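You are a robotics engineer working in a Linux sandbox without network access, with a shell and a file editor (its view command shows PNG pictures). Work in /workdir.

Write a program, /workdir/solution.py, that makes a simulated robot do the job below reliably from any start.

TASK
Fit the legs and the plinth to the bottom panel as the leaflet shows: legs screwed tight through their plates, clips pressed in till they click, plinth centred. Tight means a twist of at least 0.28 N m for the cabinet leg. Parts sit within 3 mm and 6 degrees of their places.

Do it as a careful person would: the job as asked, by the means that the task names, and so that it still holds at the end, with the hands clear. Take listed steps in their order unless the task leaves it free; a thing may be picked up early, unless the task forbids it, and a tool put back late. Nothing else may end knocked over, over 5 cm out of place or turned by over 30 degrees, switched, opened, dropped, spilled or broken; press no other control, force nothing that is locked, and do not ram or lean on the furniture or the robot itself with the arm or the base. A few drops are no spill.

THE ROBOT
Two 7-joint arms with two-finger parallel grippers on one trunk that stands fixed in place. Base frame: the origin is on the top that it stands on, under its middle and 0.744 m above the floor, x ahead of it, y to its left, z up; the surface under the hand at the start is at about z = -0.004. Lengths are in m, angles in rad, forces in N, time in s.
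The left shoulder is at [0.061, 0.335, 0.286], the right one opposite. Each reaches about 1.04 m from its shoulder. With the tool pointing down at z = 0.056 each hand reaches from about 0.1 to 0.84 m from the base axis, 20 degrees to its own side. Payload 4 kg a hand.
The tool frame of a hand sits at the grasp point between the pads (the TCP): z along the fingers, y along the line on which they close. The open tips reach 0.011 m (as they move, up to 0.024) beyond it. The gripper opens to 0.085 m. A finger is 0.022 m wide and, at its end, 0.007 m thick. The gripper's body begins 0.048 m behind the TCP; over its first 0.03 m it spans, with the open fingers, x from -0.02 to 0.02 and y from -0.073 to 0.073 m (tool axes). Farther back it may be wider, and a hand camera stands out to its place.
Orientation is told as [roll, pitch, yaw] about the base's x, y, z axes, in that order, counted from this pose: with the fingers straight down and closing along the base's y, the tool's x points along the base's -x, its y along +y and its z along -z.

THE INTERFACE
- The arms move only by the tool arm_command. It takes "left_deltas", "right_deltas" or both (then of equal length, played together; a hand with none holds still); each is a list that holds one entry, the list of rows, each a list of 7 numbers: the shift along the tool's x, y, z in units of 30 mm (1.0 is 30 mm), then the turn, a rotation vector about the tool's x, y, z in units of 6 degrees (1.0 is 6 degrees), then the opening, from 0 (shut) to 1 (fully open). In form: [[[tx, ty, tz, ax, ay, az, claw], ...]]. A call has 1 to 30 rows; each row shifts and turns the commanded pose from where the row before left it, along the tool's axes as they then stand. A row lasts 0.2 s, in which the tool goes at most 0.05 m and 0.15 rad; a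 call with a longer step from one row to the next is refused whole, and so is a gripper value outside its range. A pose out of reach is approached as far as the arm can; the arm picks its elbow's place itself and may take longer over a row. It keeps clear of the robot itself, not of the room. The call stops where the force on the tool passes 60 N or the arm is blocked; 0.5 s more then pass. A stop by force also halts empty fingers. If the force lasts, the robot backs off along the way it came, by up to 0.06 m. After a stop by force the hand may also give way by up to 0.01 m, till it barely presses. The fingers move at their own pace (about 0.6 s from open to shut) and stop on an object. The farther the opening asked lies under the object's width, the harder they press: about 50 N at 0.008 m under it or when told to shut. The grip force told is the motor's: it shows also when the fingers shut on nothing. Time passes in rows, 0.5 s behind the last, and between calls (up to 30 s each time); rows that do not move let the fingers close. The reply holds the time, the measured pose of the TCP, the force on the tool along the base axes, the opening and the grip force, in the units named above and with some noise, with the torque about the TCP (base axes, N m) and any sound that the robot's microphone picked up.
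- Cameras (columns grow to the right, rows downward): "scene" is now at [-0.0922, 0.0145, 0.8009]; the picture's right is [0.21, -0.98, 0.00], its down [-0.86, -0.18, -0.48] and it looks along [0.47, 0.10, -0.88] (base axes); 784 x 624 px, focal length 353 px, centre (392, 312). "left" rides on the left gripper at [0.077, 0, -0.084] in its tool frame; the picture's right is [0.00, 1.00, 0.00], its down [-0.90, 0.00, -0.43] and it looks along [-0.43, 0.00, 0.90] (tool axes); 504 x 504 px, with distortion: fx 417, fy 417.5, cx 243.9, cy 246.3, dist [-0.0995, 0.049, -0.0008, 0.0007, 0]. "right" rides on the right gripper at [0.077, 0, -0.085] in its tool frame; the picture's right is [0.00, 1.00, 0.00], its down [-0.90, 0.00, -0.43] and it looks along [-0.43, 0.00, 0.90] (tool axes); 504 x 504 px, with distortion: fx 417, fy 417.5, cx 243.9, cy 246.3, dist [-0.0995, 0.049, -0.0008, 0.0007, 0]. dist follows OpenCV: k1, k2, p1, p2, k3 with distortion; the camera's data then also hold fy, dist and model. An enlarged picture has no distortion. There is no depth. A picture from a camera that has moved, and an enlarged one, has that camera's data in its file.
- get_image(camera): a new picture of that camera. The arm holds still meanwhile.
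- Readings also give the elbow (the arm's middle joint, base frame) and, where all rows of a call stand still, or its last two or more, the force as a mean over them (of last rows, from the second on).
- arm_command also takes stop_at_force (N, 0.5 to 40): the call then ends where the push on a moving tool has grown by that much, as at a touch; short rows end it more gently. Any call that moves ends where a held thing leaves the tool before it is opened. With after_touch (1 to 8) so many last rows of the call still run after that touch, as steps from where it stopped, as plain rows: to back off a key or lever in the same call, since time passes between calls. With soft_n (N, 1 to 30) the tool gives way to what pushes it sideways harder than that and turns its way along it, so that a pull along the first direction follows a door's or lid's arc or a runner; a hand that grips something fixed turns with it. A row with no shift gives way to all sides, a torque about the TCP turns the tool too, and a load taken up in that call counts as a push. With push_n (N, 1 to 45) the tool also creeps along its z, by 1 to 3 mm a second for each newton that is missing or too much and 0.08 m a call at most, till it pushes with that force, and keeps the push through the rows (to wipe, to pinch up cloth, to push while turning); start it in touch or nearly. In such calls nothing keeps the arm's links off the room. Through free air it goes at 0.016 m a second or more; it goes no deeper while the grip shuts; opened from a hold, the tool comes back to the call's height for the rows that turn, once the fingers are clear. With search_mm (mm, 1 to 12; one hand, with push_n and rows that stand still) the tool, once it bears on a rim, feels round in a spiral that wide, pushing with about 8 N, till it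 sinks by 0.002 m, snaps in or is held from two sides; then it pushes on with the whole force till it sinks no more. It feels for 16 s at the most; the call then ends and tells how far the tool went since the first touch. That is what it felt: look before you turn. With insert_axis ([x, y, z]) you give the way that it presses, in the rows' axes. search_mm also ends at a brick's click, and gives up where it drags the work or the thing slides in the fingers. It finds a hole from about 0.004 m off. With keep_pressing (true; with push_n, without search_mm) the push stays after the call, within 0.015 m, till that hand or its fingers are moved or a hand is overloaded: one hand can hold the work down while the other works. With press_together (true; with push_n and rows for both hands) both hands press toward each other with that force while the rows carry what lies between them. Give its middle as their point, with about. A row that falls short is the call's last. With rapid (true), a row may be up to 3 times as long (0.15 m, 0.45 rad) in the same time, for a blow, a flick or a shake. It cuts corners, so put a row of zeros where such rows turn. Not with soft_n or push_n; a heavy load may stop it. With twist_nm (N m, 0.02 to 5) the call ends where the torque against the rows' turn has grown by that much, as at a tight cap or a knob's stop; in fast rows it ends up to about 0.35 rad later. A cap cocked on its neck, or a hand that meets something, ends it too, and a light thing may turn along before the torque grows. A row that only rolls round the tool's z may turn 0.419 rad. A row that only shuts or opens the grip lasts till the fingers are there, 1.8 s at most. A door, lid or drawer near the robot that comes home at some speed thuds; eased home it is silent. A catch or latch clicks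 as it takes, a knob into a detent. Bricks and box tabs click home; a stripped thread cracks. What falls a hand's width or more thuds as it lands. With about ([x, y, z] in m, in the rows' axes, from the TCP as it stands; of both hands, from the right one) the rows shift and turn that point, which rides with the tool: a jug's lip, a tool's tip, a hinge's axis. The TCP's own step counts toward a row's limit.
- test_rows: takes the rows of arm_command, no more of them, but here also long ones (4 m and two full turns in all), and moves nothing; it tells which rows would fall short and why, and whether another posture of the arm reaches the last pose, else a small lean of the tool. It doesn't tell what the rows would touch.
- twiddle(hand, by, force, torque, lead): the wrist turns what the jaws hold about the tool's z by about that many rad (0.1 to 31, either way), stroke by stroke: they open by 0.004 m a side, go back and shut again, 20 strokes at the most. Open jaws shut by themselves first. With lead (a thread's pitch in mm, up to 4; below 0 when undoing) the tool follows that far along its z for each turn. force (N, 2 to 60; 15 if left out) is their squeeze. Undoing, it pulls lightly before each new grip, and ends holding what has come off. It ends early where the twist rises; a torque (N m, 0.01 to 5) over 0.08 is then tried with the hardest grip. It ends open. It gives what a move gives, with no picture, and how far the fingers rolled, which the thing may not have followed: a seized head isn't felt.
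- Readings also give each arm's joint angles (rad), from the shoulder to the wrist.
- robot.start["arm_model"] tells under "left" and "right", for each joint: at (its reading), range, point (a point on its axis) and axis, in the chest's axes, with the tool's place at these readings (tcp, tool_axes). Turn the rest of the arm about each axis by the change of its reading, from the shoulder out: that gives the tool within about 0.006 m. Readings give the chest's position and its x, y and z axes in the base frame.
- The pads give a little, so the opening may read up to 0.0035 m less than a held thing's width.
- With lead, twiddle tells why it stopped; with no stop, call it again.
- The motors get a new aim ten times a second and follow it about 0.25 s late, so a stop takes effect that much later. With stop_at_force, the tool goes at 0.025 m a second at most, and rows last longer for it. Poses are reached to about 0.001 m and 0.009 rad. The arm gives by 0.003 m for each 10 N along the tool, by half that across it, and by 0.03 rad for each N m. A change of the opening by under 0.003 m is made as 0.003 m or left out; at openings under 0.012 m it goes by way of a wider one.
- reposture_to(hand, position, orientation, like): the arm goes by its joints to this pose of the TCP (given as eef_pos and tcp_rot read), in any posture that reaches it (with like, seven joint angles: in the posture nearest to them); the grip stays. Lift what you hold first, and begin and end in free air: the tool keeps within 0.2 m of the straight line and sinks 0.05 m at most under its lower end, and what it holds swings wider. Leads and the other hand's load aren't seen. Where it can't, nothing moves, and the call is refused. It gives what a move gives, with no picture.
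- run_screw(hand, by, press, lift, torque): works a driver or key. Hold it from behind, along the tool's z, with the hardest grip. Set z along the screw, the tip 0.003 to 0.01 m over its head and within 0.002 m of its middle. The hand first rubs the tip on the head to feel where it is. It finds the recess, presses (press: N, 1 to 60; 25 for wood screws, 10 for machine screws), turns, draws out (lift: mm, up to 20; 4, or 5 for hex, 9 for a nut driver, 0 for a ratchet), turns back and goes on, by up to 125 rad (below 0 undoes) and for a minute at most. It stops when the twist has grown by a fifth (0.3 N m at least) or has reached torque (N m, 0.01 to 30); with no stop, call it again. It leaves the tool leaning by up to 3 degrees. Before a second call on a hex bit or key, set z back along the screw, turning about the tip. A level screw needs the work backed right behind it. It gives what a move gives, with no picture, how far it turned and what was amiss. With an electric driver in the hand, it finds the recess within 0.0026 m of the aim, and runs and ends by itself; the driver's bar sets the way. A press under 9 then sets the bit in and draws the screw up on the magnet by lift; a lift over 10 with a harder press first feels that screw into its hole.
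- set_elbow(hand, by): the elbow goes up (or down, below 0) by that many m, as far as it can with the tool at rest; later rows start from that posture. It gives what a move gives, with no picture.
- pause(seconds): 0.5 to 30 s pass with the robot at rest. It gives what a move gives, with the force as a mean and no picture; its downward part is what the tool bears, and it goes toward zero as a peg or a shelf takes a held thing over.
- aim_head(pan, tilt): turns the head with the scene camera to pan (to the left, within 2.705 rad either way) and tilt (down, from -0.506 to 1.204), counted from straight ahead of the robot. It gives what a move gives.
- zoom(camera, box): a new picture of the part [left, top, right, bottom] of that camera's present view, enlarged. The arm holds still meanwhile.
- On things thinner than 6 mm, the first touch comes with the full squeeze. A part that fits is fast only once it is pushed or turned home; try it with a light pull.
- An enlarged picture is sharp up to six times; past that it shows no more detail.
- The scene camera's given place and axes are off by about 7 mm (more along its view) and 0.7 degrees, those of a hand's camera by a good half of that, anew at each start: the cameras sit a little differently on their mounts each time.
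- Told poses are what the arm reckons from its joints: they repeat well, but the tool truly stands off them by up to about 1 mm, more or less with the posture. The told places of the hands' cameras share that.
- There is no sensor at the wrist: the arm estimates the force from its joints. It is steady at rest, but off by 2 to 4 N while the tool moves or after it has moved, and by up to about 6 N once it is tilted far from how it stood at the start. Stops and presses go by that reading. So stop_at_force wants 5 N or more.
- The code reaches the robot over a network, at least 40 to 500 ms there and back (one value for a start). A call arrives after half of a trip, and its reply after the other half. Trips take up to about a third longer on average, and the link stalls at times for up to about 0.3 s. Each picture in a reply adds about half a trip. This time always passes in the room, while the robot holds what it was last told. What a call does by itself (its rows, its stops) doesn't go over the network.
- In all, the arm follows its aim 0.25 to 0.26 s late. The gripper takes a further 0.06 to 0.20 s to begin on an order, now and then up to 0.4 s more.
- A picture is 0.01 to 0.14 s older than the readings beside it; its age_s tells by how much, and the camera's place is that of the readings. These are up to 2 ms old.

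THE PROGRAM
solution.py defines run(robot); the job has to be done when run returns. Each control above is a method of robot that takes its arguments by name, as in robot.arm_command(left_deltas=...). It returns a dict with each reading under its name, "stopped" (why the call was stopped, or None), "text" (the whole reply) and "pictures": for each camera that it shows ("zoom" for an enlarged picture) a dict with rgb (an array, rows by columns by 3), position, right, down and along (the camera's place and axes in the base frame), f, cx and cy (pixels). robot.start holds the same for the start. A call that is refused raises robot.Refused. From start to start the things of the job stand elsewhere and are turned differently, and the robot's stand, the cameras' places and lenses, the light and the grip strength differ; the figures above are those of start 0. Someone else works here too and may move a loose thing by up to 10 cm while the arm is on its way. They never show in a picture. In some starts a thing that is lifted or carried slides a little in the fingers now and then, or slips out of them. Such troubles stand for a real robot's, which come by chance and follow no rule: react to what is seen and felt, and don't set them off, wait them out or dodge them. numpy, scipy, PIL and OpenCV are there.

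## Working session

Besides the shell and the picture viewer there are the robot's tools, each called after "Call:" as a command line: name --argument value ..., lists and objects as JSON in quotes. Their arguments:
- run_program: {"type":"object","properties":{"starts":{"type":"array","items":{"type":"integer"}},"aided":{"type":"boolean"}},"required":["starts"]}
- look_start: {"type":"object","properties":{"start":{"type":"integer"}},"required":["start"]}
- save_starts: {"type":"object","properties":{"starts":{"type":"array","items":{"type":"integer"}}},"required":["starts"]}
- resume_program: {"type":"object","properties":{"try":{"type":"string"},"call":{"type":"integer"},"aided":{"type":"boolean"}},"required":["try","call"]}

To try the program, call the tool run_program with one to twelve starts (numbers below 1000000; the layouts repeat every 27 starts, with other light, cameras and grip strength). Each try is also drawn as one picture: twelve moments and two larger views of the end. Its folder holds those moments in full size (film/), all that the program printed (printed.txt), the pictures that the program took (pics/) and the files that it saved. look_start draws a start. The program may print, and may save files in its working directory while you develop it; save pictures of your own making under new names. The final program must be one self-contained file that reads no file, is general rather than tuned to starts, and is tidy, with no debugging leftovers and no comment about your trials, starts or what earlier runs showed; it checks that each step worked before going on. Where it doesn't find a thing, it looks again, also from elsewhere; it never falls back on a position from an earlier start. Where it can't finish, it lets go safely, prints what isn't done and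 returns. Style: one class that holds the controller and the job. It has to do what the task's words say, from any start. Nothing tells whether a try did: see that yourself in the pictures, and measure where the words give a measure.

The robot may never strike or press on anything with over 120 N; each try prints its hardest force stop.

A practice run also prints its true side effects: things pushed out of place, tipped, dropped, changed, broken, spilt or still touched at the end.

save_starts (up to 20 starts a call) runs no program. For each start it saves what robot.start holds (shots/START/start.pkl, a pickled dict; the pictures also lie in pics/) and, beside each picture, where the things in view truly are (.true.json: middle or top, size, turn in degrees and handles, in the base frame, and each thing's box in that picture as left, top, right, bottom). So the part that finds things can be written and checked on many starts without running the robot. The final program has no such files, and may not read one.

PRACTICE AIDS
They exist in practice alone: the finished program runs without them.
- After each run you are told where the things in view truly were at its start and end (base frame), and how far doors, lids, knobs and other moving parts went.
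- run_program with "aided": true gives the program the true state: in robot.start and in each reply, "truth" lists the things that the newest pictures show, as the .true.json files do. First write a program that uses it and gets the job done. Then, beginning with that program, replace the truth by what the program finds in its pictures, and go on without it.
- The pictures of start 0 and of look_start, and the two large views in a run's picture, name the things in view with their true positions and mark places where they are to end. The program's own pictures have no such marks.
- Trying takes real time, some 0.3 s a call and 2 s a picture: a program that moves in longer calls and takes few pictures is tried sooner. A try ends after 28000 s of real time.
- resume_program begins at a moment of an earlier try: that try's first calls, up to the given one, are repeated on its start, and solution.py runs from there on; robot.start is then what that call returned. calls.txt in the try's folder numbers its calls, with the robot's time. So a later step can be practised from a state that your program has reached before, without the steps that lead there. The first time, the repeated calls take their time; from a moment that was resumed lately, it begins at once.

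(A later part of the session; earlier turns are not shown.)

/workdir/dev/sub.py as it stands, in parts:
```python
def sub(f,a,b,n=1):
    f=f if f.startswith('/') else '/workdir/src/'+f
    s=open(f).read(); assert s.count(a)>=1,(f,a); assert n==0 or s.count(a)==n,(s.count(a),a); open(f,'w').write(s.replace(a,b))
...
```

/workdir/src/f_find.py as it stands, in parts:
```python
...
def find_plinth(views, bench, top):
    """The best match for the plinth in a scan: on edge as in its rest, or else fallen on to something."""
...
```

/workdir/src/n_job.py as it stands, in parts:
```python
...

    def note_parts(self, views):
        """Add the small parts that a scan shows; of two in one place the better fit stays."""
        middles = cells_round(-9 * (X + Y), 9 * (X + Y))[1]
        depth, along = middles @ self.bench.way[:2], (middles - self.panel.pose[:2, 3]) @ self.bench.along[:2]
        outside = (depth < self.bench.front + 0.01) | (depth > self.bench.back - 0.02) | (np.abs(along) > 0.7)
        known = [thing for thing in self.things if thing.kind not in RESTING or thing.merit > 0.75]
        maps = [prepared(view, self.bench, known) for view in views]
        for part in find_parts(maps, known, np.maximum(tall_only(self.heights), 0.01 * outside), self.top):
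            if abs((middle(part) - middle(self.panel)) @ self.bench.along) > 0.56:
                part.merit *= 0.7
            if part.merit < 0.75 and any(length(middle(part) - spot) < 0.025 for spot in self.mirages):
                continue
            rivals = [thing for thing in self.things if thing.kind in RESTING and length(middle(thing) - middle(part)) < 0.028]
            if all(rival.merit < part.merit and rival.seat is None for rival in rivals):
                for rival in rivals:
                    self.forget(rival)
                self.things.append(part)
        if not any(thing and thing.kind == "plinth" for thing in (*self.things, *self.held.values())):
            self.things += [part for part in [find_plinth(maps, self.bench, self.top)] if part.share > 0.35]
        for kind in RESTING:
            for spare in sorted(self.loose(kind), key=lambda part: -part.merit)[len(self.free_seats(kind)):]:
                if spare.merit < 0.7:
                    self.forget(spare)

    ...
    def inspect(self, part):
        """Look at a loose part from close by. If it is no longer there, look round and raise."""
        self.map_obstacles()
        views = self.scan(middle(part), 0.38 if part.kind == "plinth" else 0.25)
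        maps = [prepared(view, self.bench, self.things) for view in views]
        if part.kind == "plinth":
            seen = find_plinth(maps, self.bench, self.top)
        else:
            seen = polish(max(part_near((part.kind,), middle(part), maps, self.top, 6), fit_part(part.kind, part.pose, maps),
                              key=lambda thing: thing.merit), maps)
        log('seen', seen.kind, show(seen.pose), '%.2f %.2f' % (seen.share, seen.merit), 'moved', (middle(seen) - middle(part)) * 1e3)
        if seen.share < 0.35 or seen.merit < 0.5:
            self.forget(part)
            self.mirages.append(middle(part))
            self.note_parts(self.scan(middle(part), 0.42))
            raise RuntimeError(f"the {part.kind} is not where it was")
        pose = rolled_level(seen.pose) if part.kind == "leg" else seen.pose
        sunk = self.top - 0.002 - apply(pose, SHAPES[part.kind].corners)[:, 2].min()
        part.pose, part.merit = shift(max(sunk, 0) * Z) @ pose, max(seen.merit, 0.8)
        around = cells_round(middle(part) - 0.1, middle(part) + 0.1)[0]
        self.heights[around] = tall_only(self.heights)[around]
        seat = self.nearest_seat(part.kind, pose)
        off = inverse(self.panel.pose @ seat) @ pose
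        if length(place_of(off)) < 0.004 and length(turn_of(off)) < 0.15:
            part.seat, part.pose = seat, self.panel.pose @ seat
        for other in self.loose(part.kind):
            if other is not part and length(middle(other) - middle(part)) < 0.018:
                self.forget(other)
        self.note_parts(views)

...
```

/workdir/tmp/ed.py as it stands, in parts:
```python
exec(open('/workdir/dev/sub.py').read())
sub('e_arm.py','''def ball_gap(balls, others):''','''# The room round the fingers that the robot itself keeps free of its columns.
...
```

```bash
cd /workdir && cat src/f_find.py; cat dev/t47.py 2>/dev/null || cat t47.py
```

```text
# ---------------------------------------------------------------- finding things

LEVEL = ((0.02, 0.02, 0.02), (1e-4, 1e-4, 0.4))
SLIDING = ((0.004, 0.004, 1e-5), (1e-4, 1e-4, 0.04))
FLOATING = ((0.004, 0.004, 0.004), (1e-4, 1e-4, 0.04))
NEARLY = ((0.002, 0.002, 0.002), (0.04, 0.04, 0.04))
SHOVES = shift(grid(0.0041, 0.0041, 0, step=0.004))
SLIPS = np.vstack([shift(grid(0.0061, 0, 0.0061, step=0.003)), turn(Y, [-0.5, -0.3, -0.12, 0.12, 0.3, 0.5])])
SLIDES = np.vstack([*shift(grid(0.0101, 0, 0.0101, step=0.005))[:, None] @ turn(Y, [-0.25, 0, 0.25]),
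                    shift(0.012 * Z) @ turn(Y, np.arange(-1.8, 1.9, 0.15)) @ shift(-0.012 * Z)])
SPINS = turn(Z, [-0.3, -0.16, -0.07, 0.07, 0.16, 0.3])
RESTING = {
    "plate": [turn(X, 0), turn(X, 0.44), turn(X, -0.44), turn(Y, -0.44), turn(X, np.pi), turn(X, 2.03), turn(X, -2.03)],
    "leg": [turn(Y, 1.45), turn(Y, 1.75), turn(Y, 0), turn(Y, np.pi)],
    "clip": [turn(X, np.pi / 2), turn(Y, np.pi / 2), turn(X, np.pi), turn(X, 0), turn(X, 1.9), turn(X, 0.8)],
}
FALLEN = [(np.pi / 2, lift) for lift in (0, 0.02, 0.045, 0.07, 0.1)] + [(roll, 0) for roll in (-0.9, -0.5, 0.5, 0.9)]


def make_thing(kind, pose, merit=1.0, share=1.0):
    """A thing on the bench. Once it is put in, seat is its pose in the panel's frame; once it holds, it is fast."""
    return SimpleNamespace(kind=kind, pose=pose, share=share, merit=merit, seat=None, fast=False, tries=0, turned=0.0, pressed=0)


def slack_in(frame, shifts, turns):
    """The slack for fitting a pose, from how far it may shift and turn along the axes that it is given in."""
    axes = np.kron(np.eye(2), frame[:3, :3])
    return axes.T @ np.diag(np.r_[shifts, turns] ** -2.0) @ axes


def middle_of(shape):
    return (shape.corners.min(0) + shape.corners.max(0)) / 2


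def middle(thing):
    return place_of(thing.pose, middle_of(SHAPES[thing.kind]))


def seen_share(view, shape, pose):
    return in_sight(view, project(view, apply(pose, shape.skin))).mean()


def find_board(kind, lying, views, points, bench, top, taken):
    """A box that lies on the bench, by the outline of its upper face in the views and the points at its height."""
    shape, cell = SHAPES[kind], 0.003
    corners = apply(lying, shape.corners)
    half, height = np.ptp(corners, axis=0)[:2] / 2, top + np.ptp(corners[:, 2])
    frame = (shift(points.mean(0) @ bench.along * bench.along + (bench.back - BENCH_DEPTH / 2) * bench.way + height * Z)
             @ turn(Z, heading(bench.way)) @ shift([-140 * cell, -270 * cell, 0]))
    spots = apply(frame, np.moveaxis(np.mgrid[:280, :540, :1], 0, -1)[:, :, 0] * cell)
    evidence, count = 0, 0.3
    for view in views:
        pixels = project(view, spots)
        seen = cv2.erode(in_sight(view, pixels).astype(np.float32), np.ones((5, 5)))
        evidence += seen * edge_maps(sample(cv2.GaussianBlur(view.colour, (0, 0), 1), pixels))
        count += seen
    local = apply(inverse(frame), points)
    filled = np.histogramdd(local, (np.arange(281) * cell, np.arange(541) * cell, (-0.016, 0.016, 0.035, 0.1)))[0]
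    filled = cv2.blur((filled > 0).astype(np.float32), (13, 13))
    evidence *= np.where(filled[..., 0] > 0.06, 1, 0.6) * (filled[..., 2] < 0.2) / count
    for thing in taken:
        local = apply(inverse(thing.pose), spots)[..., :2]
        evidence[:, (np.abs(local) < SHAPES[thing.kind].corners.max(0)[:2] + 0.005).all(-1)] = 0
    evidence = np.pad(evidence, ((0, 0), (66, 66), (66, 66)))
    rim = np.array([[(s, t), (1, 0)] if first else [(t, s), (0, 1)]
                    for first in (0, 1) for s in (-1, 1) for t in np.linspace(-0.95, 0.95, int(half[first] / 0.01) + 3)])
    best, yaws = np.zeros(spots.shape[:2]), np.zeros(spots.shape[:2])
    for yaw in np.arange(150) * np.pi / 150:
        axes = turn(Z, yaw)[:2, :2].T
        offsets = (rim[:, 0] * half @ axes / cell).round().astype(int) + 66
        score = sum(evidence[layer, i:i + best.shape[0], j:j + best.shape[1]]
                    for (i, j), layer in zip(offsets, direction_layers((rim[:, 1] @ axes)[:, ::-1]))) / len(rim)
        yaws, best = np.where(score > best, yaw, yaws), np.maximum(score, best)
    peak = np.unravel_index(best.argmax(), best.shape)
    upper = (corners.min(0) + corners.max(0)) / 2 + np.ptp(corners[:, 2]) / 2 * Z
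    pose = shift(spots[peak]) @ turn(Z, yaws[peak] + heading(bench.way)) @ shift(-upper) @ lying
    useful = sorted(views, key=lambda view: -seen_share(view, shape, pose))[:8]
    return make_thing(kind, fit_pose(shape, pose, useful, (6, 4, 3, 3), slack_in(pose, *LEVEL))[0], best.max())


def face_panel(pose, views):
    """The panel's pose, turned half round if the clips' holes are on its other side."""
    holes = np.array(PANEL_HOLES)[-4:, :3] * 1e-3
    poses, depth = pose @ turn(Z, [0, np.pi]), 0
    for view in views:
        dips = cv2.dilate(cv2.morphologyEx(view.colour[..., 0], cv2.MORPH_BLACKHAT, np.ones((9, 9))), np.ones((5, 5)))
        pixels = project(view, apply(poses, holes))
        depth += (sample(dips, pixels).clip(0, 0.3) * in_sight(view, pixels)).sum(1)
    return poses[depth.argmax()]


def colour_maps(view, bench, things):
    """How well each pixel suits a dark, a red and a metal surface, against the bare bench's own colour."""
    bright, red, yellow = cv2.split(cv2.GaussianBlur(view.colour, (0, 0), 1.0))
    depth = back_project(view, pixel_grid(view.blind.shape), 0) @ bench.way
    bare = (red + yellow > 0.17) & (view.blind == 0) & (depth > bench.front) & (depth < bench.back)
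    for thing in things:
        bare &= ~silhouette(view, SHAPES[thing.kind], thing.pose, 0.005)
    usual = np.median(view.colour[bare][::7], axis=0) if bare.mean() > 0.01 else np.array([4.8, 0.25, 0.25])
    plain = ((0.62 - (red + yellow) / (usual[1] + usual[2])) / 0.25).clip(0, 1) * (red + yellow > -0.45)
    dark = ((usual[0] + 0.35 - bright) / 0.4).clip(0, 1)
    ruddy = ((red - 0.6 * yellow - max(usual[1] - 0.6 * usual[2], 0.08) - 0.09) / 0.15).clip(0, 1)
    return np.array([plain * dark, ruddy, plain], np.float32)


def rate_part(shape, pose, views):
    """How well the pictures' colours suit a part in that pose, and cease to at its outline."""
    rates = []
    for view in views:
        eye = place_of(inverse(pose) @ view.pose)
        index = np.flatnonzero(((eye - shape.skin) * shape.outward).sum(1) > 0)
        index = index[~crossed(shape.solids, shape.skin[index], eye)]
        pixels = project(view, apply(pose, shape.skin[index]))
        index, pixels = index[in_sight(view, pixels)], pixels[in_sight(view, pixels)].round().astype(int)
        if len(index) > 20:
            inner = silhouette(view, shape, pose, 0.002)
            outer = silhouette(view, shape, pose, 0.007) & ~inner & (view.blind == 0)
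            beyond = view.suits[shape.colour.min()][outer]
            rates.append(view.suits[shape.colour[index], pixels[:, 1], pixels[:, 0]].mean() - beyond.sum() / (len(beyond) + 1))
    return np.mean(rates) if rates else 0.0


def silhouette(view, shape, pose, margin):
    mask = np.zeros(view.blind.shape, np.uint8)
    width = int(2 * margin * view.f / length(place_of(pose) - place_of(view.pose))) + 1
    for corners in shape.pieces:
        hull = cv2.convexHull(project(view, apply(pose, corners)).clip(-9999, 9999).round().astype(np.int32))
        cv2.fillConvexPoly(mask, hull, 1)
        cv2.polylines(mask, [hull], True, 1, min(width, 200))
    return mask > 0


def guess_poses(kind, view, spot, top):
    """The poses of a part at rest near the spot that suit one picture best, with their scores."""
    shape, reach, side = SHAPES[kind], 18, 75
    zoom = length(spot - place_of(view.pose)) / view.f / (0.0011 if kind == "clip" else 0.0019)
    centre = project(view, spot)
    pixels = centre + np.moveaxis(np.mgrid[-side:side + 1, -side:side + 1][::-1], 0, -1) / zoom
    blind = ~in_sight(view, pixels)
    maps = np.concatenate([edge_maps(sample(cv2.GaussianBlur(view.colour, (0, 0), 0.4 / zoom), pixels)),
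                           [sample(suits, pixels) for suits in view.suits]])
    maps[:, blind] = 0.3
    windows = np.lib.stride_tricks.sliding_window_view(maps, (2 * reach + 1,) * 2, (1, 2))
    guesses = []
    for lying in RESTING[kind]:
        round_about = kind == "leg" and abs(lying[2, 2]) > 0.9
        found = []
        for yaw in np.linspace(0, 2 * np.pi, 1 if round_about else 40 if kind == "leg" else 24, endpoint=False):
            pose = turn(Z, yaw) @ lying @ shift(-shape.skin.mean(0))
            height = top + 0.003 - apply(pose, shape.corners)[:, 2].min()
            placed = shift(back_project(view, centre, height)) @ pose
            eye = place_of(inverse(placed) @ view.pose)
            edges = visible_edges(shape, eye)[::2]
            skin = np.flatnonzero((unit(eye - shape.skin) * shape.outward).sum(1) > 0.3)[:50]
            at = project(view, apply(placed, np.vstack([shape.edge[edges], shape.skin[skin]])))
            along = project(view, apply(placed, shape.edge[edges] + shape.along[edges])) - at[:len(edges)]
            layers = np.r_[direction_layers(along[:, ::-1] * [1, -1]), 8 + shape.colour[skin]]
            column, row = (((at - centre) * zoom).round().astype(int) + side - reach).clip(0, 2 * (side - reach)).T
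            weights = np.r_[np.full(len(edges), 1 / len(edges)), np.full(len(skin), 0.6 / len(skin))]
            scores = np.tensordot(weights.astype(np.float32), windows[layers, row, column], 1)
            offset = np.array(np.unravel_index(scores.argmax(), scores.shape))[::-1] - reach
            found.append((scores.max(), shift(back_project(view, centre + offset / zoom, height)) @ pose))
        peaks = [found[k] for k in range(len(found)) if found[k][0] >= max(found[k - 1][0], found[(k + 1) % len(found)][0])]
        usual = 0.1 if lying is RESTING[kind][0] else 0
        guesses += [(score + usual, pose) for score, pose in sorted(peaks, key=lambda guess: -guess[0])[:2]]
    return sorted(guesses, key=lambda guess: -guess[0])


def settle_depth(shape, pose, views):
    """Slide a guess along the first view's line of sight to where the other views see the part."""
    sight = unit(place_of(views[0].pose) - place_of(pose))
    shifts = np.arange(-0.012, 0.05, 0.003)[:, None] * sight
    scores = -0.5 * length(shifts)
    for view in views[1:]:
        index, _, normals, _ = drawn_edges(shape, pose, view)
        if len(index) > 20:
            scores += score_shifts(view.edges, view.zoom, view, apply(pose, shape.edge[index]), direction_layers(normals), shifts)
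    return shift(shifts[scores.argmax()]) @ pose


def fit_part(kind, pose, views, rough=7):
    shape = SHAPES[kind]
    pose, share = fit_pose(shape, pose, views, (*range(rough, 1, -1), 1.5, 1, 0.8))
    seen = min(1, 0.3 + np.mean([seen_share(view, shape, pose) for view in views]))
    return make_thing(kind, pose, (share + 0.5 * rate_part(shape, pose, views)) * seen, share)


def refit(kind, before, nudges, views, slack, maps=()):
    """The part that fits close views best, and the colour maps if any, starting from the pose under each nudge."""
    def fit(guess, spans=(3, 2, 1.5, 1.5)):
        pose, share = fit_pose(SHAPES[kind], guess, views, spans, slack_in(guess, *slack))
        return make_thing(kind, pose, share + 0.5 * rate_part(SHAPES[kind], pose, maps), share)

    part = fit(before)
    for _ in range(3):
        best = max(map(fit, nudges @ part.pose), key=lambda other: other.merit - 3 * length(place_of(other.pose - part.pose)))
        if best.merit < part.merit + 0.02:
            break
        part = best
    part.pose = fit(part.pose, (1, 0.7, 0.6, 0.6)).pose
    if kind == "plinth":
        # Its long edges do not tell where it is along its length.
        part.pose = part.pose @ shift(place_of(inverse(part.pose) @ before) * X)
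    return part


def fit_ends(pose, views):
    """The plinth's pose, slid along its length to where its ends are seen; and the share of their edges."""
    ends = ends_of(SHAPES["plinth"])
    found, share = max((fit_pose(ends, guess, views, (3, 2, 1.5, 1.5), slack_in(guess, *SLIDING))
                        for guess in pose @ shift(grid(0.05, 0, 0, step=0.003))), key=lambda fit: fit[1])
    found = fit_pose(ends, found, views, (1, 1, 1), slack_in(found, *SLIDING))[0]
    return pose @ shift(place_of(inverse(pose) @ found) * X), share


def polish(part, views):
    """Fit the part again from poses round the one found, for as long as that gives a better fit."""
    for _ in range(3):
        pivot, sight = middle(part), unit(middle(part) - place_of(views[0].pose))
        ways = np.array([X, -X, Y, -Y, 2 * sight, -2 * sight])
        nudges = [*turn(0.2 * unit(ways)), *shift(0.004 * ways)]
        best = max((fit_part(part.kind, shift(pivot) @ nudge @ shift(-pivot) @ part.pose, views, 3) for nudge in nudges),
                   key=lambda other: other.merit)
        if best.merit < part.merit + 0.015:
            break
        part = best
    return part


def prepared(view, bench, things):
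    """The view with the maps that the search for parts needs."""
    zoom = min(1.0, place_of(view.pose)[2] / view.f / 0.0012)
    return SimpleNamespace(**vars(view), zoom=zoom, suits=colour_maps(view, bench, things),
                           edges=edge_maps(scaled(view.colour, zoom)))


def part_near(kinds, spot, views, top, tries):
    guesses = sorted([(*guess, kind) for kind in kinds for guess in guess_poses(kind, views[0], spot, top)[:tries - 1]],
                     key=lambda guess: -guess[0])
    return max((fit_part(kind, settle_depth(SHAPES[kind], pose, views), views) for _, pose, kind in guesses[:tries]),
               key=lambda part: part.merit)


def find_plinth(views, bench, top):
    """The best match for the plinth in a scan: on edge as in its rest, or else fallen on to something."""
    shape, points = SHAPES["plinth"], scan_points(views, bench)
    guess = find_board("plinth", np.eye(4), views, points, bench, top + 0.006, []).pose
    part = refit("plinth", guess, SHOVES, views, LEVEL, views)
    if part.share < 0.45:
        fallen = [fit_part("plinth", find_board("plinth", turn(X, roll), views, points, bench, top + lift, []).pose, views, 10)
                  for roll, lift in FALLEN]
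        part = max(part, *(polish(other, views) for other in sorted(fallen, key=lambda other: -other.merit)[:3]),
                   key=lambda other: other.merit)
    if part.pose[2, 2] < 0:
        part.pose = part.pose @ shift(2 * middle_of(shape)) @ turn(Y, np.pi)
    part.pose = fit_ends(part.pose, views)[0]
    return part


def find_parts(views, known, barred, top):
    """The small parts in a scan that are not yet known, but for where the height map barred hides the bench."""
    view, found = views[0], []
    pixels = pixel_grid(view.blind.shape)[::4, ::4]
    hidden = sum(barred[cell_of(back_project(view, pixels, top + z))] > z for z in np.arange(0, 0.2, 0.03))
    free = (view.blind == 0) & (cv2.resize(hidden.astype(np.uint8), view.size) == 0)
    plain = view.suits[PLAIN]
    for thing in known:
        covered = silhouette(view, SHAPES[thing.kind], thing.pose, 0.005)
        if thing.kind == "panel" or "holder" in thing.kind:
            plain = np.where(covered, view.suits[DARK], plain)
        elif thing.kind != "rest":
            free &= ~covered
    scale = view.f / (place_of(view.pose)[2] - top)
    for suits, kinds, width in ((view.suits[RED], ("clip",), 0.02), (plain, ("plate", "leg"), 0.034)):
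        left = suits * free
        for _ in range(9):
            blobs = cv2.GaussianBlur(left, (0, 0), 0.35 * width * scale, borderType=cv2.BORDER_CONSTANT)
            _, most, _, pixel = cv2.minMaxLoc(blobs)
            if most < 0.18:
                break
            part = part_near(kinds, back_project(view, pixel, top + 0.02), views, top, 4)
            cv2.circle(left, pixel, int(0.7 * width * scale), 0, -1)
            if part.share > 0.3 and part.merit > 0.5:
                left[silhouette(view, SHAPES[part.kind], part.pose, 0.004)] = 0
                found.append(part)
    return found
# plinth finder on recorded plinth inspections and on scans without regard
exec(open('dev/lib.py').read()); log=lambda *a:None
import re
runs=[os.path.basename(r) for r in sorted(glob.glob('runs/02[56]_start*'))]
for run in runs[int(sys.argv[1])::2]:
    T=open('runs/%s/trace.txt'%run).read(); i=T.find("> inspect ('plinth'")
    if i<0: continue
    n=int(re.search(r'view (\d+)',T[i:]).group(1)); R=records(run); out=run[9:]
    tr=[x for x in R[n]['truth'] if x['name']=='plinth board'][0]
    ks=[k for k in range(9,40,3) if R[k]['why']=='scan' and not R[k]['parts']][:4]
    for k in [n]+ks:
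        j=offline(R[n]); t=time.time(); maps=[prepared(unpack(d),j.bench,j.things) for d in R[k:k+3]]
        p=find_plinth(maps,j.bench,j.top); e=length(middle(p)-tr['centre'])*1e3
        out+=' | v%.1f %.2f/%.2f e%.0f'%(seen_share(maps[0],SHAPES['plinth'],upright_truth(tr)),p.share,p.merit,e)+(' t%.0f'%(time.time()-t))
    print(out,flush=True)
```

```bash
cd /workdir && cat src/m_robot.py; sed -n 238,256p src/n_job.py
```

```text
# ---------------------------------------------------------------- the robot and its job

HOVER = 0.075
PANEL_THICKNESS = 0.016
PANEL_SHARE = 0.4
HELD_SHARE = 0.35
THREAD_TURN = 19.0
TIGHT = 0.48
FULL_PUSH = 50
CRAMPED = 4.0
STEREO_STEPS = np.array([(0, 0, 0), (0.12, -0.07, 0), (-0.07, -0.12, 0)])
SWINGS = np.array([0, 0.3, -0.3, 0.65, -0.65])
FOLDS = [(-0.15, 0, 1.75, 0, 1.4), (0.15, 0, 1.2, 0, 1.7), (0.12, 0, 0.5, 0, 1.0), (0.45, 0, 0.7, 0, 1.7)]
UPRIGHT = (-0.1, 0, 0.4, 0, 0.3)


class PlinthBaseJob:
    """Drives the two arms through the leaflet's steps. A step that goes wrong raises RuntimeError."""

    def __init__(self, robot):
        self.robot = robot
        self.state = dict(robot.start)
        chest = shift(self.state["chest position"])
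        self.arm = {hand: make_arm(self.state["arm_model"][hand], chest) for hand in HANDS}
        self.opening = dict.fromkeys(HANDS, FULL_OPENING)
        self.held = dict.fromkeys(HANDS)
        self.first = {camera: make_view(picture) for camera, picture in self.state["pictures"].items()}
        self.told_mount = {hand: inverse(self.tool(hand)) @ self.first[hand].pose for hand in HANDS}
        self.mount = dict(self.told_mount)
        self.bench = None
        self.top = 0.0
        self.heights = np.full(MAP_SIZE, TALLEST, np.float32)
        self.things = []
        self.panel = None
        self.mirages = []
        self.clicks = 0
        self.mishaps = 0
        self.reviewed = set()
        self.random = np.random.default_rng(0)
        self.field = distance_field(self.heights)

    # ------------------------------------------------------------ readings and plain moves

    def call(self, name, **arguments):
        try:
            reply = getattr(self.robot, name)(**arguments)
        except self.robot.Refused as refusal:
            raise RuntimeError(f"{name} was refused: {refusal}") from None
        self.state.update(reply)
        self.clicks += any(word in str(reply.get("heard")) for word in ("snap", "click"))
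        return reply

    def tool(self, hand):
        pose = shift(self.state[hand + "_eef_pos"])
        pose[:3, :3] = Rotation.from_euler("xyz", self.state[hand + "_tcp_rot"]).as_matrix()
        return pose @ FINGERS_DOWN

    def posture(self, hand):
        return np.array(self.state[hand + "_joint angles"])

    def gap(self, hand):
        return self.state[hand + "_opening"]

    def force(self, hand):
        return np.array(self.state[hand + "_force"])

    def rows(self, hand, poses):
        claw = min(self.opening[hand] / FULL_OPENING, 1.0)
        return [[*map(float, place_of(step) / 0.03), *map(float, turn_of(step) / np.radians(6)), float(claw)]
                for step in inverse(np.array([self.tool(hand), *poses[:-1]])) @ poses]

    def follow(self, ways, **options):
        """Take each hand through its poses, one in each row; returns why the move was stopped, if so."""
        rows = {hand + "_deltas": self.rows(hand, poses) for hand, poses in ways.items()}
        for first in range(0, max(map(len, rows.values())), 30):
            reply = self.call("arm_command", **{name: [rows[name][first:first + 30]] for name in rows}, **options)
            if reply["stopped"]:
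                return reply["stopped"]
        return None

    def line(self, hand, goal, pace=0.04, **options):
        """Go straight to a tool pose, by at most pace a row."""
        start = self.tool(hand)
        change = inverse(start) @ goal
        count = int(max(length(place_of(change)) / pace, length(turn_of(change)) / 0.13)) + 1
        return self.follow({hand: partway(start, goal, count)}, **options)

    def glide(self, hand, goal, pace=0.04):
        """A straight move through free air."""
        stopped = self.line(hand, goal, pace)
        if stopped:
            raise RuntimeError(stopped)

    def grip(self, hand, opening):
        self.opening[hand] = min(opening, FULL_OPENING)
        self.follow({hand: [self.tool(hand)]})

    # ------------------------------------------------------------ keeping clear

    def map_obstacles(self, *without):
        heights = self.heights.copy()
        for arm in self.arm.values():
            stamp(heights, SHAPES["column foot"], shift(arm.points[0] * [1, 1, 0]))
        for part in self.things:
            if not any(part is other for other in without):
                stamp(heights, SHAPES[part.kind], shift(-self.top * Z) @ part.pose)
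        self.field = distance_field(heights)

    def moving_balls(self, hand, postures, balls):
        places, tools = forward(self.arm[hand], postures)
        return np.concatenate([link_balls(places), carried_balls(balls, tools)], 1)

    def body_balls(self, hand):
        return self.moving_balls(hand, self.posture(hand)[None], self.load_balls(hand))[0]

    def load_balls(self, hand):
        """Balls in the tool's frame for the hand as it is now, with what it holds."""
        balls, held = hand_balls(self.gap(hand)), self.held[hand]
        if held is None:
            return balls
        shape = SHAPES[held.kind]
        skin = apply(held.pose, shape.edge[::4] if held.kind == "plinth" else shape.skin[:60])
        return np.vstack([balls, np.c_[skin, np.full(len(skin), 0.0101 if held.kind == "plinth" else 0.005)]])

    def room_gap(self, balls):
        """For each set of balls (n, m, 4) the least gap to the wall, the mast and the things on the bench."""
        things = field_gap(self.field, balls - [0, 0, self.top, 0])
        wall = self.bench.back - 0.015 - balls[..., :3] @ self.bench.way - balls[..., 3]
        over = balls[..., 2] - self.top - balls[..., 3]
        over = np.where(balls[..., 3] < 0.0045, (over - 0.001) * 10, over)
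        return np.minimum(np.minimum(np.minimum(things, wall), over).min(1), ball_gap(balls, MAST_BALLS))

    def hand_gap(self, balls, poses):
        """For each tool pose, the least gap that the hand keeps to all that stands fixed."""
        columns, gaps = np.vstack([column_balls(arm) for arm in self.arm.values()]), []
        for batch in np.array_split(poses, len(poses) // 500 + 1):
            placed, guard = carried_balls(balls, batch), carried_balls(GUARD_BALLS, batch)
            gaps.append(np.min([self.room_gap(placed), ball_gap(placed, columns), 2 * ball_gap(guard, columns)], 0))
        return np.concatenate(gaps)

    def arm_gap(self, hand, postures, balls=None):
        """The least gap that the arm keeps in each posture; with balls, also the hand, and to the other arm."""
        other = other_hand(hand)
        places, tools = forward(self.arm[hand], postures)
        links = link_balls(places)
        wrist = np.c_[places[:, 5], np.full(len(places), 0.058)][:, None]
        gap = np.minimum(self.room_gap(links[:, 1:]),
                         ball_gap(np.concatenate([links, wrist], 1), column_balls(self.arm[other], 0.4)))
        if balls is None:
            return gap
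        if self.held[hand]:
            gap = np.minimum(gap, (place_of(tools) @ self.bench.way - self.bench.front) / 4)
        moving = np.concatenate([links, carried_balls(balls, tools)], 1)
        return np.minimum(np.minimum(gap, self.hand_gap(balls, tools)), ball_gap(moving, self.body_balls(other)) - 0.02)

    def best_posture(self, hand, paths):
        """For tool paths (n, k, 4, 4): the posture to begin each in, and its cost (infinite where there is none)."""
        count, stops = paths.shape[:2]
        poses = np.broadcast_to(paths[:, None], (count, len(SWINGS), stops, 4, 4)).reshape(-1, 4, 4)
        angles, room = solve_posture(self.arm[hand], poses, np.tile(np.repeat(SWINGS, stops), count))
        angles, room = angles.reshape(-1, stops, 7), room.reshape(-1, stops).min(1)
        fine = (room > 0.03) & (np.abs(np.diff(angles, axis=1)).max((1, 2), initial=0) < 1.0)
        cost = np.full(len(angles), np.inf)
        if fine.any():
            gap = self.arm_gap(hand, angles[fine].reshape(-1, 7)).reshape(-1, stops).min(1)
            straight_wrist = (0.35 - np.abs(angles[fine, :, 5]).min(1)).clip(0)
            cost[fine] = (np.where(gap > 0.012, 40 * (0.045 - gap).clip(0), np.inf) + 6 * (0.25 - room[fine]).clip(0)
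                          + 3 * straight_wrist)
        cost = cost.reshape(count, -1) + np.abs(SWINGS) + self.doubt(len(SWINGS))
        best = cost.argmin(1)
        return angles.reshape(count, -1, stops, 7)[np.arange(count), best, 0], cost.min(1) + self.doubt(count) + self.doubt()

    def doubt(self, count=None):
        """Chance costs that grow with the mishaps in a row, so that another way gets its turn."""
        return 0.7 * min(self.mishaps, 4) * self.random.uniform(size=count)

    def effort(self, hand, postures):
        return 0.15 * np.abs(postures - self.posture(hand)).max(-1)

    def route(self, hand, goal):
        """Postures that lead to the goal by clear, straight joint moves; none if there is no way."""
        arm, start = self.arm[hand], self.posture(hand)
        nodes = [start, goal]
        for end in (start, goal):
            for height in (0.06, 0.14, 0.25, 0.36):
                raised = shift(height * Z) @ forward(arm, end[None])[1]
                options = solve_posture(arm, np.repeat(raised, len(SWINGS), 0), SWINGS)[0]
                nodes.append(options[length(options - end).argmin()])
            nodes += [np.r_[end[0] + aside, fold * arm.sense[1:6], end[6]]
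                      for fold in (FOLDS[0], FOLDS[1], UPRIGHT) for aside in (-0.35, 0, 0.35)]
        shares = (self.random.uniform(0, 1, (120, 1)) + self.random.normal(0, 0.25, (120, 7))).clip(0, 1)
        strays = self.random.normal([0, -0.4, 0, 0, 0, 0, 0], [0.3, 0.3, 0.1, 0.35, 0.3, 0.4, 0.1], (120, 7))
        return self.link_up(hand, [*nodes, *start + (goal - start) * shares + strays]) or self.link_up(hand, nodes)

    def link_up(self, hand, nodes):
        """The shortest clear chain of the postures from the first to the second."""
        arm, balls = self.arm[hand], self.load_balls(hand)
        nodes = np.array(nodes).clip(arm.low + 0.01, arm.high - 0.01)
        gaps = self.arm_gap(hand, nodes, balls)
        if gaps[1] < -0.004:
            return []
        keep = (gaps > 0.03) | (np.arange(len(nodes)) < 2)
        nodes, gaps = nodes[keep], gaps[keep]
        apart = np.abs(nodes[:, None] - nodes[None])
        costs, cleared = apart.max(2) + 0.1 * apart.sum(2) + 0.4, set()
        for _ in range(250):
            before = dijkstra(costs, indices=0, return_predecessors=True)[1]
            if before[1] < 0:
                break
            chain = [1]
            while chain[0] != 0:
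                chain.insert(0, before[chain[0]])
            for a, b in zip(chain, chain[1:]):
                if (a, b) not in cleared:
                    way = np.linspace(nodes[a], nodes[b], int(apart[a, b].max() / 0.04) + 3)
                    gone = np.linspace(0, apart[a, b].max(), len(way))
                    wanted = np.minimum(gaps[a] + 0.04 * gone, gaps[b] + 0.04 * gone[::-1]).clip(None, 0.024) - 0.004
                    if (self.arm_gap(hand, way, balls) < wanted).any():
                        costs[a, b] = costs[b, a] = np.inf
                        break
                    cleared.add((a, b))
            else:
                return list(nodes[chain[1:]])
        return []

    def swing_to(self, hand, goal):
        """A straight joint move, in halves where the tool would stray far from a straight line or it is refused."""
        start = self.posture(hand)
        poses = forward(self.arm[hand], np.linspace(start, goal, 21))[1]
        path = place_of(poses)
        stray = length(path - np.linspace(path[0], path[-1], 21)).max()
        if stray < 0.16 and path[:, 2].min() > path[[0, -1], 2].min() - 0.035:
            angles = Rotation.from_matrix((poses[-1] @ FINGERS_DOWN)[:3, :3]).as_euler("xyz")
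            try:
                stopped = self.call("reposture_to", hand=hand, position=path[-1].tolist(), orientation=angles.tolist(),
                                    like=goal.tolist())["stopped"]
            except RuntimeError:
                if np.abs(goal - start).max() < 0.5:
                    raise
            else:
                if stopped:
                    raise RuntimeError(stopped)
                return
        self.swing_to(hand, (start + goal) / 2)
        self.swing_to(hand, goal)

    def travel(self, hand, goal):
        nodes = self.route(hand, goal)
        for node in nodes:
            self.swing_to(hand, node)
        return bool(nodes)

    def make_room(self, hand, wanted):
        """Fold the arm away from the sets of balls, above all from the last, with as little travel as will do."""
        arm, now = self.arm[hand], self.posture(hand)
        options = np.array([[bearing, *fold, 0] for bearing in np.arange(-2.8, 2.9, 0.2) for fold in FOLDS]) * arm.sense
        options[:, 6] = now[6].clip(-2.5, 2.5)
        balls = self.load_balls(hand)
        options = np.vstack([now, options[self.arm_gap(hand, options, balls) > 0.035]])
        folded, wanted = self.moving_balls(hand, options, balls[balls[:, 3] > 0.01]), wanted[:, wanted[0, :, 3] > 0.01]
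        apart, at_last = ball_gap(folded, np.vstack(wanted)), ball_gap(folded, wanted[-1])
        cost = np.abs(options - now).max(1) + 12 * (0.2 - apart).clip(0) + 4 * (apart < 0.05) + 60 * (0.14 - at_last).clip(0)
        for goal in options[np.argsort(cost)[:6]]:
            if np.abs(goal - now).max() < 0.1 or self.travel(hand, goal):
                return

    def go(self, hand, goal, alone=True):
        """Bring the arm to a posture. If it is to be alone there, the other one gives way first."""
        moving = self.moving_balls(hand, np.linspace(self.posture(hand), goal, 12), self.load_balls(hand))
        gaps = ball_gap(moving, self.body_balls(other_hand(hand)))
        if alone and (gaps[3:].min() < 0.05 or gaps[-1] < 0.14):
            self.make_room(other_hand(hand), moving)
        if not self.travel(hand, goal):
            raise RuntimeError(f"no clear way for the {hand} arm")

    # ------------------------------------------------------------ looking

    def robot_balls(self, camera):
        """The balls of the robot that may hide something from a camera, but for those of its own hand."""
        balls = [MAST_BALLS[:-1] if camera == "scene" else MAST_BALLS]
        for hand in HANDS:
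            links = link_balls(forward(self.arm[hand], self.posture(hand)[None])[0])[0]
            balls += [column_balls(self.arm[hand]), links if hand == camera else self.body_balls(hand)]
        return np.vstack(balls)

    def look(self, camera, points=None):
        """A picture, enlarged round the points if there are any, with what the robot hides marked blind."""
        size = self.first[camera].size
        low, high = np.zeros(2), size
        if points is not None:
            lens = SimpleNamespace(pose=self.tool(camera) @ self.mount[camera], f=0.98 * self.first[camera].f,
                                   centre=self.first[camera].centre)
            pixels = project(lens, points).clip(0, size)
            side = min(max(np.ptp(pixels, axis=0).max() + 30, 110), size.min())
            low = ((pixels.min(0) + pixels.max(0) - side) / 2).clip(0, size - side)
            high = low + side
        picture = self.call("zoom", camera=camera, box=[int(v) for v in (*low, *high)])["pictures"]["zoom"]
        if camera == "scene":
            view = make_view(picture)
        else:
            view = make_view(picture, inverse(self.told_mount[camera]) @ self.mount[camera])
            view.tool = view.pose @ inverse(self.mount[camera])
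            for corners in finger_blocks(self.gap(camera)):
                hide(view, apply(view.tool, corners))
        hide_balls(view, self.robot_balls(camera))
        return view

    def calibrate(self, hand):
        """Find how the hand's camera truly sits, from where it sees the finger pads."""
        self.grip(hand, 0.06)
        pads, tool = make_pads(self.gap(hand)), self.tool(hand)
        view = self.look(hand)
        view.blind[:] = 0
        index, _, normals, _ = drawn_edges(pads, view.tool, view)
        shifts = grid(0.012, 0.012, 0.016, step=0.0012) @ view.pose[:3, :3].T
        scores = score_shifts(edge_maps(scaled(view.colour, 0.4)), 0.4, view, apply(view.tool, pads.edge[index]),
                              direction_layers(normals), shifts)
        slack = np.diag([0.004 ** -2] * 3 + [0.015 ** -2] * 3)
        fits = [fit_pose(pads, guess, [view], (2, 1.5, 1, 0.7, 0.7), slack)
                for guess in shift(shifts[np.argsort(-scores)[:8]]) @ view.tool]
        pose = max(fits, key=lambda fit: fit[1])[0]
        self.mount[hand] = inverse(pose) @ view.pose
        views = [self.look(hand, apply(tool, corners)) for corners in pads.pieces]
        for view in views:
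            view.blind[:] = 0
        pose, share = fit_pose(pads, views[0].tool, views, (0.8, 0.6, 0.4, 0.3, 0.25, 0.25), slack)
        self.mount[hand] = inverse(pose) @ views[0].pose
        self.grip(hand, FULL_OPENING)
        return share

    def find_wall(self):
        views = []
        for pan in (-0.9, 0.0, 0.9):
            self.call("aim_head", pan=pan, tilt=1.15)
            views.append(self.look("scene"))
        self.bench = find_bench(views)

    def find_viewpoint(self, target, distance):
        """The hand and posture that put a camera most nearly over the target, with room to shift about."""
        leans = [(0, 0)] + list(itertools.product((0.2, 0.4, 0.65), np.arange(8) * np.pi / 4))
        lean, bearing, roll = np.array([(*pair, r) for pair in leans for r in np.arange(12) * np.pi / 6]).T
        cameras = (shift(target) @ turn(Z, bearing) @ turn(Y, lean) @ turn(Z, roll - bearing) @ shift(distance * Z)
                   @ turn(X, np.pi - 0.08))
        sight = target + np.linspace(0.15, 1, 12)[:, None] * (place_of(cameras) - target)[:, None]
        sight = np.concatenate([sight, np.full(sight.shape[:2] + (1,), 0.02)], -1)
        fixed = np.vstack([MAST_BALLS] + [column_balls(arm) for arm in self.arm.values()])
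        hidden = (np.minimum(field_gap(self.field, sight[:, 2:] - [0, 0, self.top, 0]).min(1), ball_gap(sight, fixed)) < 0)
        options = []
        for hand in HANDS:
            paths = cameras[:, None] @ shift(STEREO_STEPS * distance) @ inverse(self.mount[hand])
            gap = self.hand_gap(hand_balls(FULL_OPENING), paths.reshape(-1, 4, 4)).reshape(len(paths), -1).min(1)
            clear = np.flatnonzero(gap > 0.02)
            if len(clear):
                postures, cost = self.best_posture(hand, paths[clear])
                cost += 2 * lean[clear] + 5 * hidden[clear] + length(target - self.arm[hand].points[0])
                cost += 1.7 * self.effort(hand, postures) + 3 * bool(self.held[hand])
                options.append((cost.min(), hand, postures[cost.argmin()]))
        cost, hand, posture = min(options, key=lambda option: option[0], default=(np.inf, None, None))
        if cost == np.inf:
            raise RuntimeError("no camera can be brought over that place")
        return hand, posture

    def scan(self, target, distance):
        hand, posture = self.find_viewpoint(target, distance)
        self.go(hand, posture)
        if self.opening[hand] < FULL_OPENING and self.held[hand] is None:
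            self.grip(hand, FULL_OPENING)
        camera = self.tool(hand) @ self.mount[hand]
        views = [self.look(hand)]
        for step in STEREO_STEPS[1:] * distance:
            self.glide(hand, camera @ shift(step) @ inverse(self.mount[hand]))
            views.append(self.look(hand))
        return views

    def survey(self, centre, half, distance):
        """Scan the bench on either side of a point, each time where the most is still unseen."""
        spots = grid(half, 0.35, 0, step=0.025) @ [self.bench.along, self.bench.way, Z]
        spots += (centre @ self.bench.along) * self.bench.along + (self.bench.back - 0.385) * self.bench.way
        nearness = np.exp(-(length(spots[:, None] - spots) / (0.4 * distance)) ** 4)
        unseen, target = np.ones(len(spots)), centre
        while (nearness @ unseen).max() > 80 * distance ** 2:
            target = spots[(nearness @ unseen * (1 - 0.3 * length(spots - target))).argmax()]
            unseen[length(spots - target) < 0.08] = 0
            nearness[length(spots - target) < 0.1] = 0
            try:
                views = self.scan(target + 0.03 * Z, distance)
            except RuntimeError:
                continue
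            unseen[in_sight(views[0], project(views[0], spots), 12)] = 0
            yield views
        grasps, held = GRASPS[part.kind], self.seating_costs(part.kind)
        handling = self.grasp_table(part.kind, stages, True, 0.007)
        for _ in range(3):
            laid = (handling + held + grasps.cost).min((1, 2)) + 4
            passed = (passing_table(part.kind) + (held + grasps.cost)[::-1, None]).min(2)
            held = np.minimum(np.minimum(held, passed), (handling + laid[:, None, None]).min(0))
        return SimpleNamespace(held=held, stages=stages, laid=laid)

    def plan_pick(self, part):
        """The way to take the part that costs least, with all that follows till it is seated."""
        self.map_obstacles(part)
        grasps, ways, part.home, part.ahead = GRASPS[part.kind], SAME_WAYS[part.kind], part.pose, None

        def cheapest(onward, limit):
            best = None
            for (play, vector, extra), (h, hand) in itertools.product(APPROACHES, enumerate(HANDS)):
                if extra + (onward[h] + grasps.cost).min() >= limit:
                    continue
                turned = askew(grasps, vector)
```

```bash
cd /workdir && cat dev/trace.py dev/full.py dev/res.py; cat ev.sh ee.sh tr.sh
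```

```text
# ======== dev tracing
import time as _time, pickle as _pickle
np.set_printoptions(precision=4,suppress=True,linewidth=170)
def show(T): return 'p=(%.1f %.1f %.1f) r=(%.1f %.1f %.1f)'%(*place_of(T)*1e3,*np.degrees(turn_of(T)))
_LOG=open('trace.txt','w',buffering=1); _T0=_time.time(); _VIEWS=open('views.pkl','wb'); _N=[0]
def log(*a): print(*a,file=_LOG)
_call=PlinthBaseJob.call
def _traced(self,name,**k):
    t=_time.time(); c0=self.state.get('clock')
    h=k.get('hand') or ('left' if 'left_deltas' in k else 'right' if 'right_deltas' in k else None)
    q0=self.posture(h) if h else None
    try: r=_call(self,name,**k)
    except RuntimeError as e: log('   REFUSED',name,e,{a:np.round(b,3) if isinstance(b,list) else b for a,b in k.items() if 'deltas' not in a}); raise
    _N[0]+=1
    if h and name!='test_rows':
        extra={a:b for a,b in k.items() if 'deltas' not in a and a not in('hand','position','orientation','like')}
        if 'like' in k: extra='dq %.2f off %.2f q %s'%(np.abs(q0-k['like']).max(),np.abs(self.posture(h)-k['like']).max(),np.round(self.posture(h),2))
        news={a:b for a,b in r.items() if not a.startswith(('left','right','chest','head','hardest','stops so')) and a not in('text','pictures','truth','clock','stopped')}
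        log('   #%d t=%.1f(+%.1f) real %.0f(+%.1f)'%(_N[0],r['clock'],r['clock']-c0,_time.time()-_T0,_time.time()-t),name[:9],h[0],'p',r[h+'_eef_pos'],'F',r[h+'_force'],'T',r[h+'_wrist_torque'],'w',r[h+'_opening'],r[h+'_grasp_force'],extra or '',('STOP '+r['stopped']) if r['stopped'] else '',news or '')
    return r
PlinthBaseJob.call=_traced
_look=PlinthBaseJob.look; _NV=[0]
def _tlook(self,camera,*a,**k):
    v=_look(self,camera,*a,**k); import sys,glob
    v.n=_NV[0]; _NV[0]+=1
    d={a:b for a,b in vars(v).items() if a not in('colour','rgb','blind','soft')}
    d.update(blind=cv2.imencode('.png',v.blind)[1],file=max(glob.glob('pics/*_zoom.png'),key=lambda f:int(f[5:].split('_')[0])),camera=camera,why=[n for n in (sys._getframe(i).f_code.co_name for i in (1,2,3,4)) if n not in('_l2','_tlook','<listcomp>','<genexpr>')][0],truth=self.state.get('truth'),
             state={a:b for a,b in self.state.items() if a.startswith(('left_','right_','clock'))},bench=self.bench,top=self.top,mount=dict(self.mount),told=dict(self.told_mount),
             parts=[dict(vars(p)) for p in self.things],held={h:(dict(vars(x)) if x else None) for h,x in self.held.items()})
    _pickle.dump(d,_VIEWS); _VIEWS.flush()
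    log('   view',v.n,camera,d['why'],d['file'])
    return v
PlinthBaseJob.look=_tlook
def _watch(name):
    f=getattr(PlinthBaseJob,name)
    def g(self,*a,**k):
        t=_time.process_time(); log('>',name,*[np.round(x,3) if isinstance(x,np.ndarray) and x.ndim==1 else (x.kind,np.round(place_of(x.pose),3)) if hasattr(x,'kind') else x if isinstance(x,(str,int,float)) else '' for x in a])
        try: return f(self,*a,**k)
        except RuntimeError as e: log('FAIL',name,e); raise
    setattr(PlinthBaseJob,name,g)
for _n in ('scan','make_room','inspect','pick','set_down','tighten','insert','press','centre','review','search','recover','plan_pick','advance','deliver','hand_over','stand_clear','shift_panel'):
    if hasattr(PlinthBaseJob,_n): _watch(_n)
def checkpoint(j,tag=''):
    d={a:b for a,b in vars(j).items() if a not in('robot','field','first','state')}
    d['first']={c:SimpleNamespace(pose=v.pose,f=v.f,centre=v.centre,size=v.size) for c,v in j.first.items()}
    d['state']={a:b for a,b in j.state.items() if a!='pictures'}; d['heights']=cv2.imencode('.png',(j.heights*1e4).astype(np.uint16))[1]
    _pickle.dump(d,open('ck_%d.pkl'%_N[0],'wb')); log('CHECKPOINT',_N[0],tag)
def restore(robot,run,n):
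    j=PlinthBaseJob.__new__(PlinthBaseJob); vars(j).update(_pickle.load(open('/workdir/runs/%s/ck_%d.pkl'%(run,n),'rb')))
    j.heights=cv2.imdecode(j.heights,-1).astype(np.float32)*1e-4
    j.robot=robot; j.state.update(robot.start); j.map_obstacles(); _N[0]=n
    return j
def evaluate(j):
    tr=j.state.get('truth')
    if not tr: return
    P=[t for t in tr if t['name']=='bottom panel']
    if not P: return print('EVAL no panel in view')
    P=P[0]; T=shift(P['centre'])@turn(Z,np.radians(P['yaw']))@shift(0.008*Z)
    if T[:3,0]@j.panel.pose[:3,0]<0: T=T@turn(Z,np.pi)
    out=''
    for name,kind in (('leg plate','plate'),('cabinet leg','leg'),('plinth clip','clip'),('plinth board','plinth')):
        C=np.array([t['centre'] for t in tr if t['name']==name] or [(9,9,9)]); C=apply(inverse(T),C)
        E=np.array([min(C-place_of(s,middle_of(SHAPES[kind])),key=length) for s in SEATS[kind]])*1e3
        out+=' %s xy%.1f z%.0f'%(kind,length(E[:,:2]).max(),np.abs(E[:,2]).max())
    print('EVAL',out); log('EVAL',out)
def run(robot):
    j=PlinthBaseJob(robot); j.work(); checkpoint(j,'end'); evaluate(j)
import builtins as _b
def print(*a,**k):
    if 'file' in k or not str(a[0]).startswith('Trying again'): _b.print(*a,**k)
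def run(robot):
    run,n=open('/workdir/tmp/resume.txt').read().split()
    j=restore(robot,run,int(n))
    for a,b in dict(mishaps=0,reviewed={'panel','plate','leg'},random=np.random.default_rng(0)).items(): vars(j).setdefault(a,b)
    for p in j.things+[h for h in j.held.values() if h]:
        for a,b in vars(make_thing(p.kind,p.pose)).items(): vars(p).setdefault(a,b)
    j.work(); checkpoint(j,'end'); evaluate(j)
#!/bin/bash
# one line per step of a run
grep -h "^CHECKPOINT\|^pick plan\|^deliver\|^FAIL advance\|^FAIL recover\|^> set_down\|^> hand_over\|^> insert\|^> tighten\|^> press\|^> centre\|^> search\|^> review\|^> inspect\|^seen\|^off\|^twist\|^EVAL\|^> nudge\|^> shift" $(ls -d /workdir/runs/$1 | head -1)/trace.txt | sed -E "s/^> inspect \('([a-z]*)', array\(\[ *([-0-9.]*) *, *([-0-9.]*).*/@\2,\3/; s/^seen [a-z]* p=\([^)]*\) r=\([^)]*\) ([0-9.]*) ([-0-9.]*).*/\1\/\2/; s/^pick plan (.)[a-z]* ([0-9.]*) of ([0-9.]*).*/pick \1 \2\/\3/; s/^deliver ([0-9inf]*)[.0-9]* ([0-9inf]*)[.0-9]* ([0-9None]*).*/[\1 \2 \3]/; s/^off p=\(([^)]*)\).*/(\1)/; s/^twist ([0-9.]* [a-z]* [0-9.]*).*/\1/; s/^> ([a-z_]*).*/\1/; s/^FAIL [a-z]* /!! /; s/^CHECKPOINT ([0-9]*) (.*)/#\1 \2/" | cut -c1-60 | paste -sd' ' | sed 's/ #/\n/g'
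#!/bin/bash
# mishaps of runs, with repeats folded
for r in "$@"; do echo "== $r"; ./ev.sh $r | grep '!!' | awk '{n=$1; k=$2; s=$0; sub(/.*!! /,"",s); s=k": "substr(s,1,50); if(!(s in c)) o[++m]=s; c[s]++; if(c[s]<=6) at[s]=at[s]" "n} END{for(i=1;i<=m;i++) print c[o[i]]"x",o[i],"@"at[o[i]]}'; done
#!/bin/bash
# tr.sh run from to : trace between two checkpoints
sed -n "/^CHECKPOINT $2 /,/^CHECKPOINT $3 /p" /workdir/runs/$1/trace.txt | sed -E 's/ real [0-9]*\([^)]*\)//; s/ T \[[^]]*\]//; s/t=[0-9.]*\([^)]*\)//; s/arm_comma //; s/\{.stop_at_force.: ([0-9]*)\}/s\1/; s/STOP stopped[^:]*: (the force on the tool changed by as much as was asked)?/STOP /; s/; the comm.*//; s/ pics.*//; s/^ *//; s/, / /g' | cut -c1-${4:-130} | grep -v "^> \|reposture l p\|reposture r p"
```

```bash
cd /workdir && cat dev/sub.py && python3 - <<'EOF'
exec(open('dev/sub.py').read())
sub('src/n_job.py','''for part in [find_plinth(maps, self.bench, self.top)] if part.share > 0.35]''','''for part in [find_plinth(maps, self.bench, self.top)] if self.credible(part)]''')
sub('src/n_job.py','''        if seen.share < 0.35 or seen.merit < 0.5:
''','''        if not self.credible(seen):
''')
sub('src/n_job.py','''    def note_parts(self, views):
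''','''    def credible(self, part):
        """Whether a fit is good enough to act on; much on the bench has straight edges like the plinth's."""
        return part.share > 0.35 and part.merit > (max(0.85 - 0.04 * self.mishaps, 0.6) if part.kind == "plinth" else 0.5)

    def note_parts(self, views):
''')
EOF
echo "026_start44 724" > tmp/resume.txt; ./build.sh dev/trace.py dev/res.py; ls runs/026_start44 | head -100 | paste -sd' '; grep -n "" runs/026_start44/calls.txt | sed -n '720,728p' | cut -c1-150
```

```text
def sub(f,a,b,n=1):
    f=f if f.startswith('/') else '/workdir/src/'+f
    s=open(f).read(); assert s.count(a)>=1,(f,a); assert n==0 or s.count(a)==n,(s.count(a),a); open(f,'w').write(s.replace(a,b))
def redef(f,name,new):
    "replace a whole def (top-level or method) by new text"
    import re
    f=f if f.startswith('/') else '/workdir/src/'+f
    L=open(f).read().split('\n')
    i=[k for k,l in enumerate(L) if re.match(r'\s*def '+name+r'\(',l)]; assert len(i)==1,(name,i); i=i[0]
    ind=len(L[i])-len(L[i].lstrip()); j=i+1
    while j<len(L) and (not L[j].strip() or len(L[j])-len(L[j].lstrip())>ind): j+=1
    while not L[j-1].strip(): j-=1
    new=new.strip('\n')
    if not new:
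        while j<len(L) and not L[j].strip(): j+=1
    open(f,'w').write('\n'.join(L[:i]+(new.split('\n') if new else [])+L[j:]))
calls.txt ck_0.pkl ck_1004.pkl ck_1029.pkl ck_1036.pkl ck_1061.pkl ck_1068.pkl ck_109.pkl ck_1092.pkl ck_1098.pkl ck_1121.pkl ck_1128.pkl ck_1151.pkl ck_1162.pkl ck_1185.pkl ck_1191.pkl ck_121.pkl ck_1215.pkl ck_136.pkl ck_148.pkl ck_167.pkl ck_180.pkl ck_194.pkl ck_212.pkl ck_219.pkl ck_236.pkl ck_255.pkl ck_270.pkl ck_284.pkl ck_299.pkl ck_315.pkl ck_333.pkl ck_338.pkl ck_350.pkl ck_357.pkl ck_423.pkl ck_492.pkl ck_561.pkl ck_61.pkl ck_630.pkl ck_644.pkl ck_656.pkl ck_669.pkl ck_685.pkl ck_698.pkl ck_706.pkl ck_724.pkl ck_731.pkl ck_756.pkl ck_76.pkl ck_781.pkl ck_788.pkl ck_813.pkl ck_836.pkl ck_845.pkl ck_868.pkl ck_877.pkl ck_89.pkl ck_900.pkl ck_909.pkl ck_935.pkl ck_941.pkl ck_966.pkl ck_974.pkl ck_998.pkl film film.png pics printed.txt solution.py trace.txt views.pkl
720:720 1494.3 s arm_command
721:721 1495.5 s arm_command
722:722 1496.7 s arm_command
723:723 1498.4 s arm_command
724:724 1500.0 s arm_command
725:725 1503.3 s reposture_to
726:726 1504.9 s arm_command
727:727 1505.2 s zoom
728:728 1506.7 s arm_commandTraceback (most recent call last):
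  File "<stdin>", line 2, in <module>
  File "<string>", line 3, in sub
FileNotFoundError: [Errno 2] No such file or directory: '/workdir/src/src/n_job.py'
```

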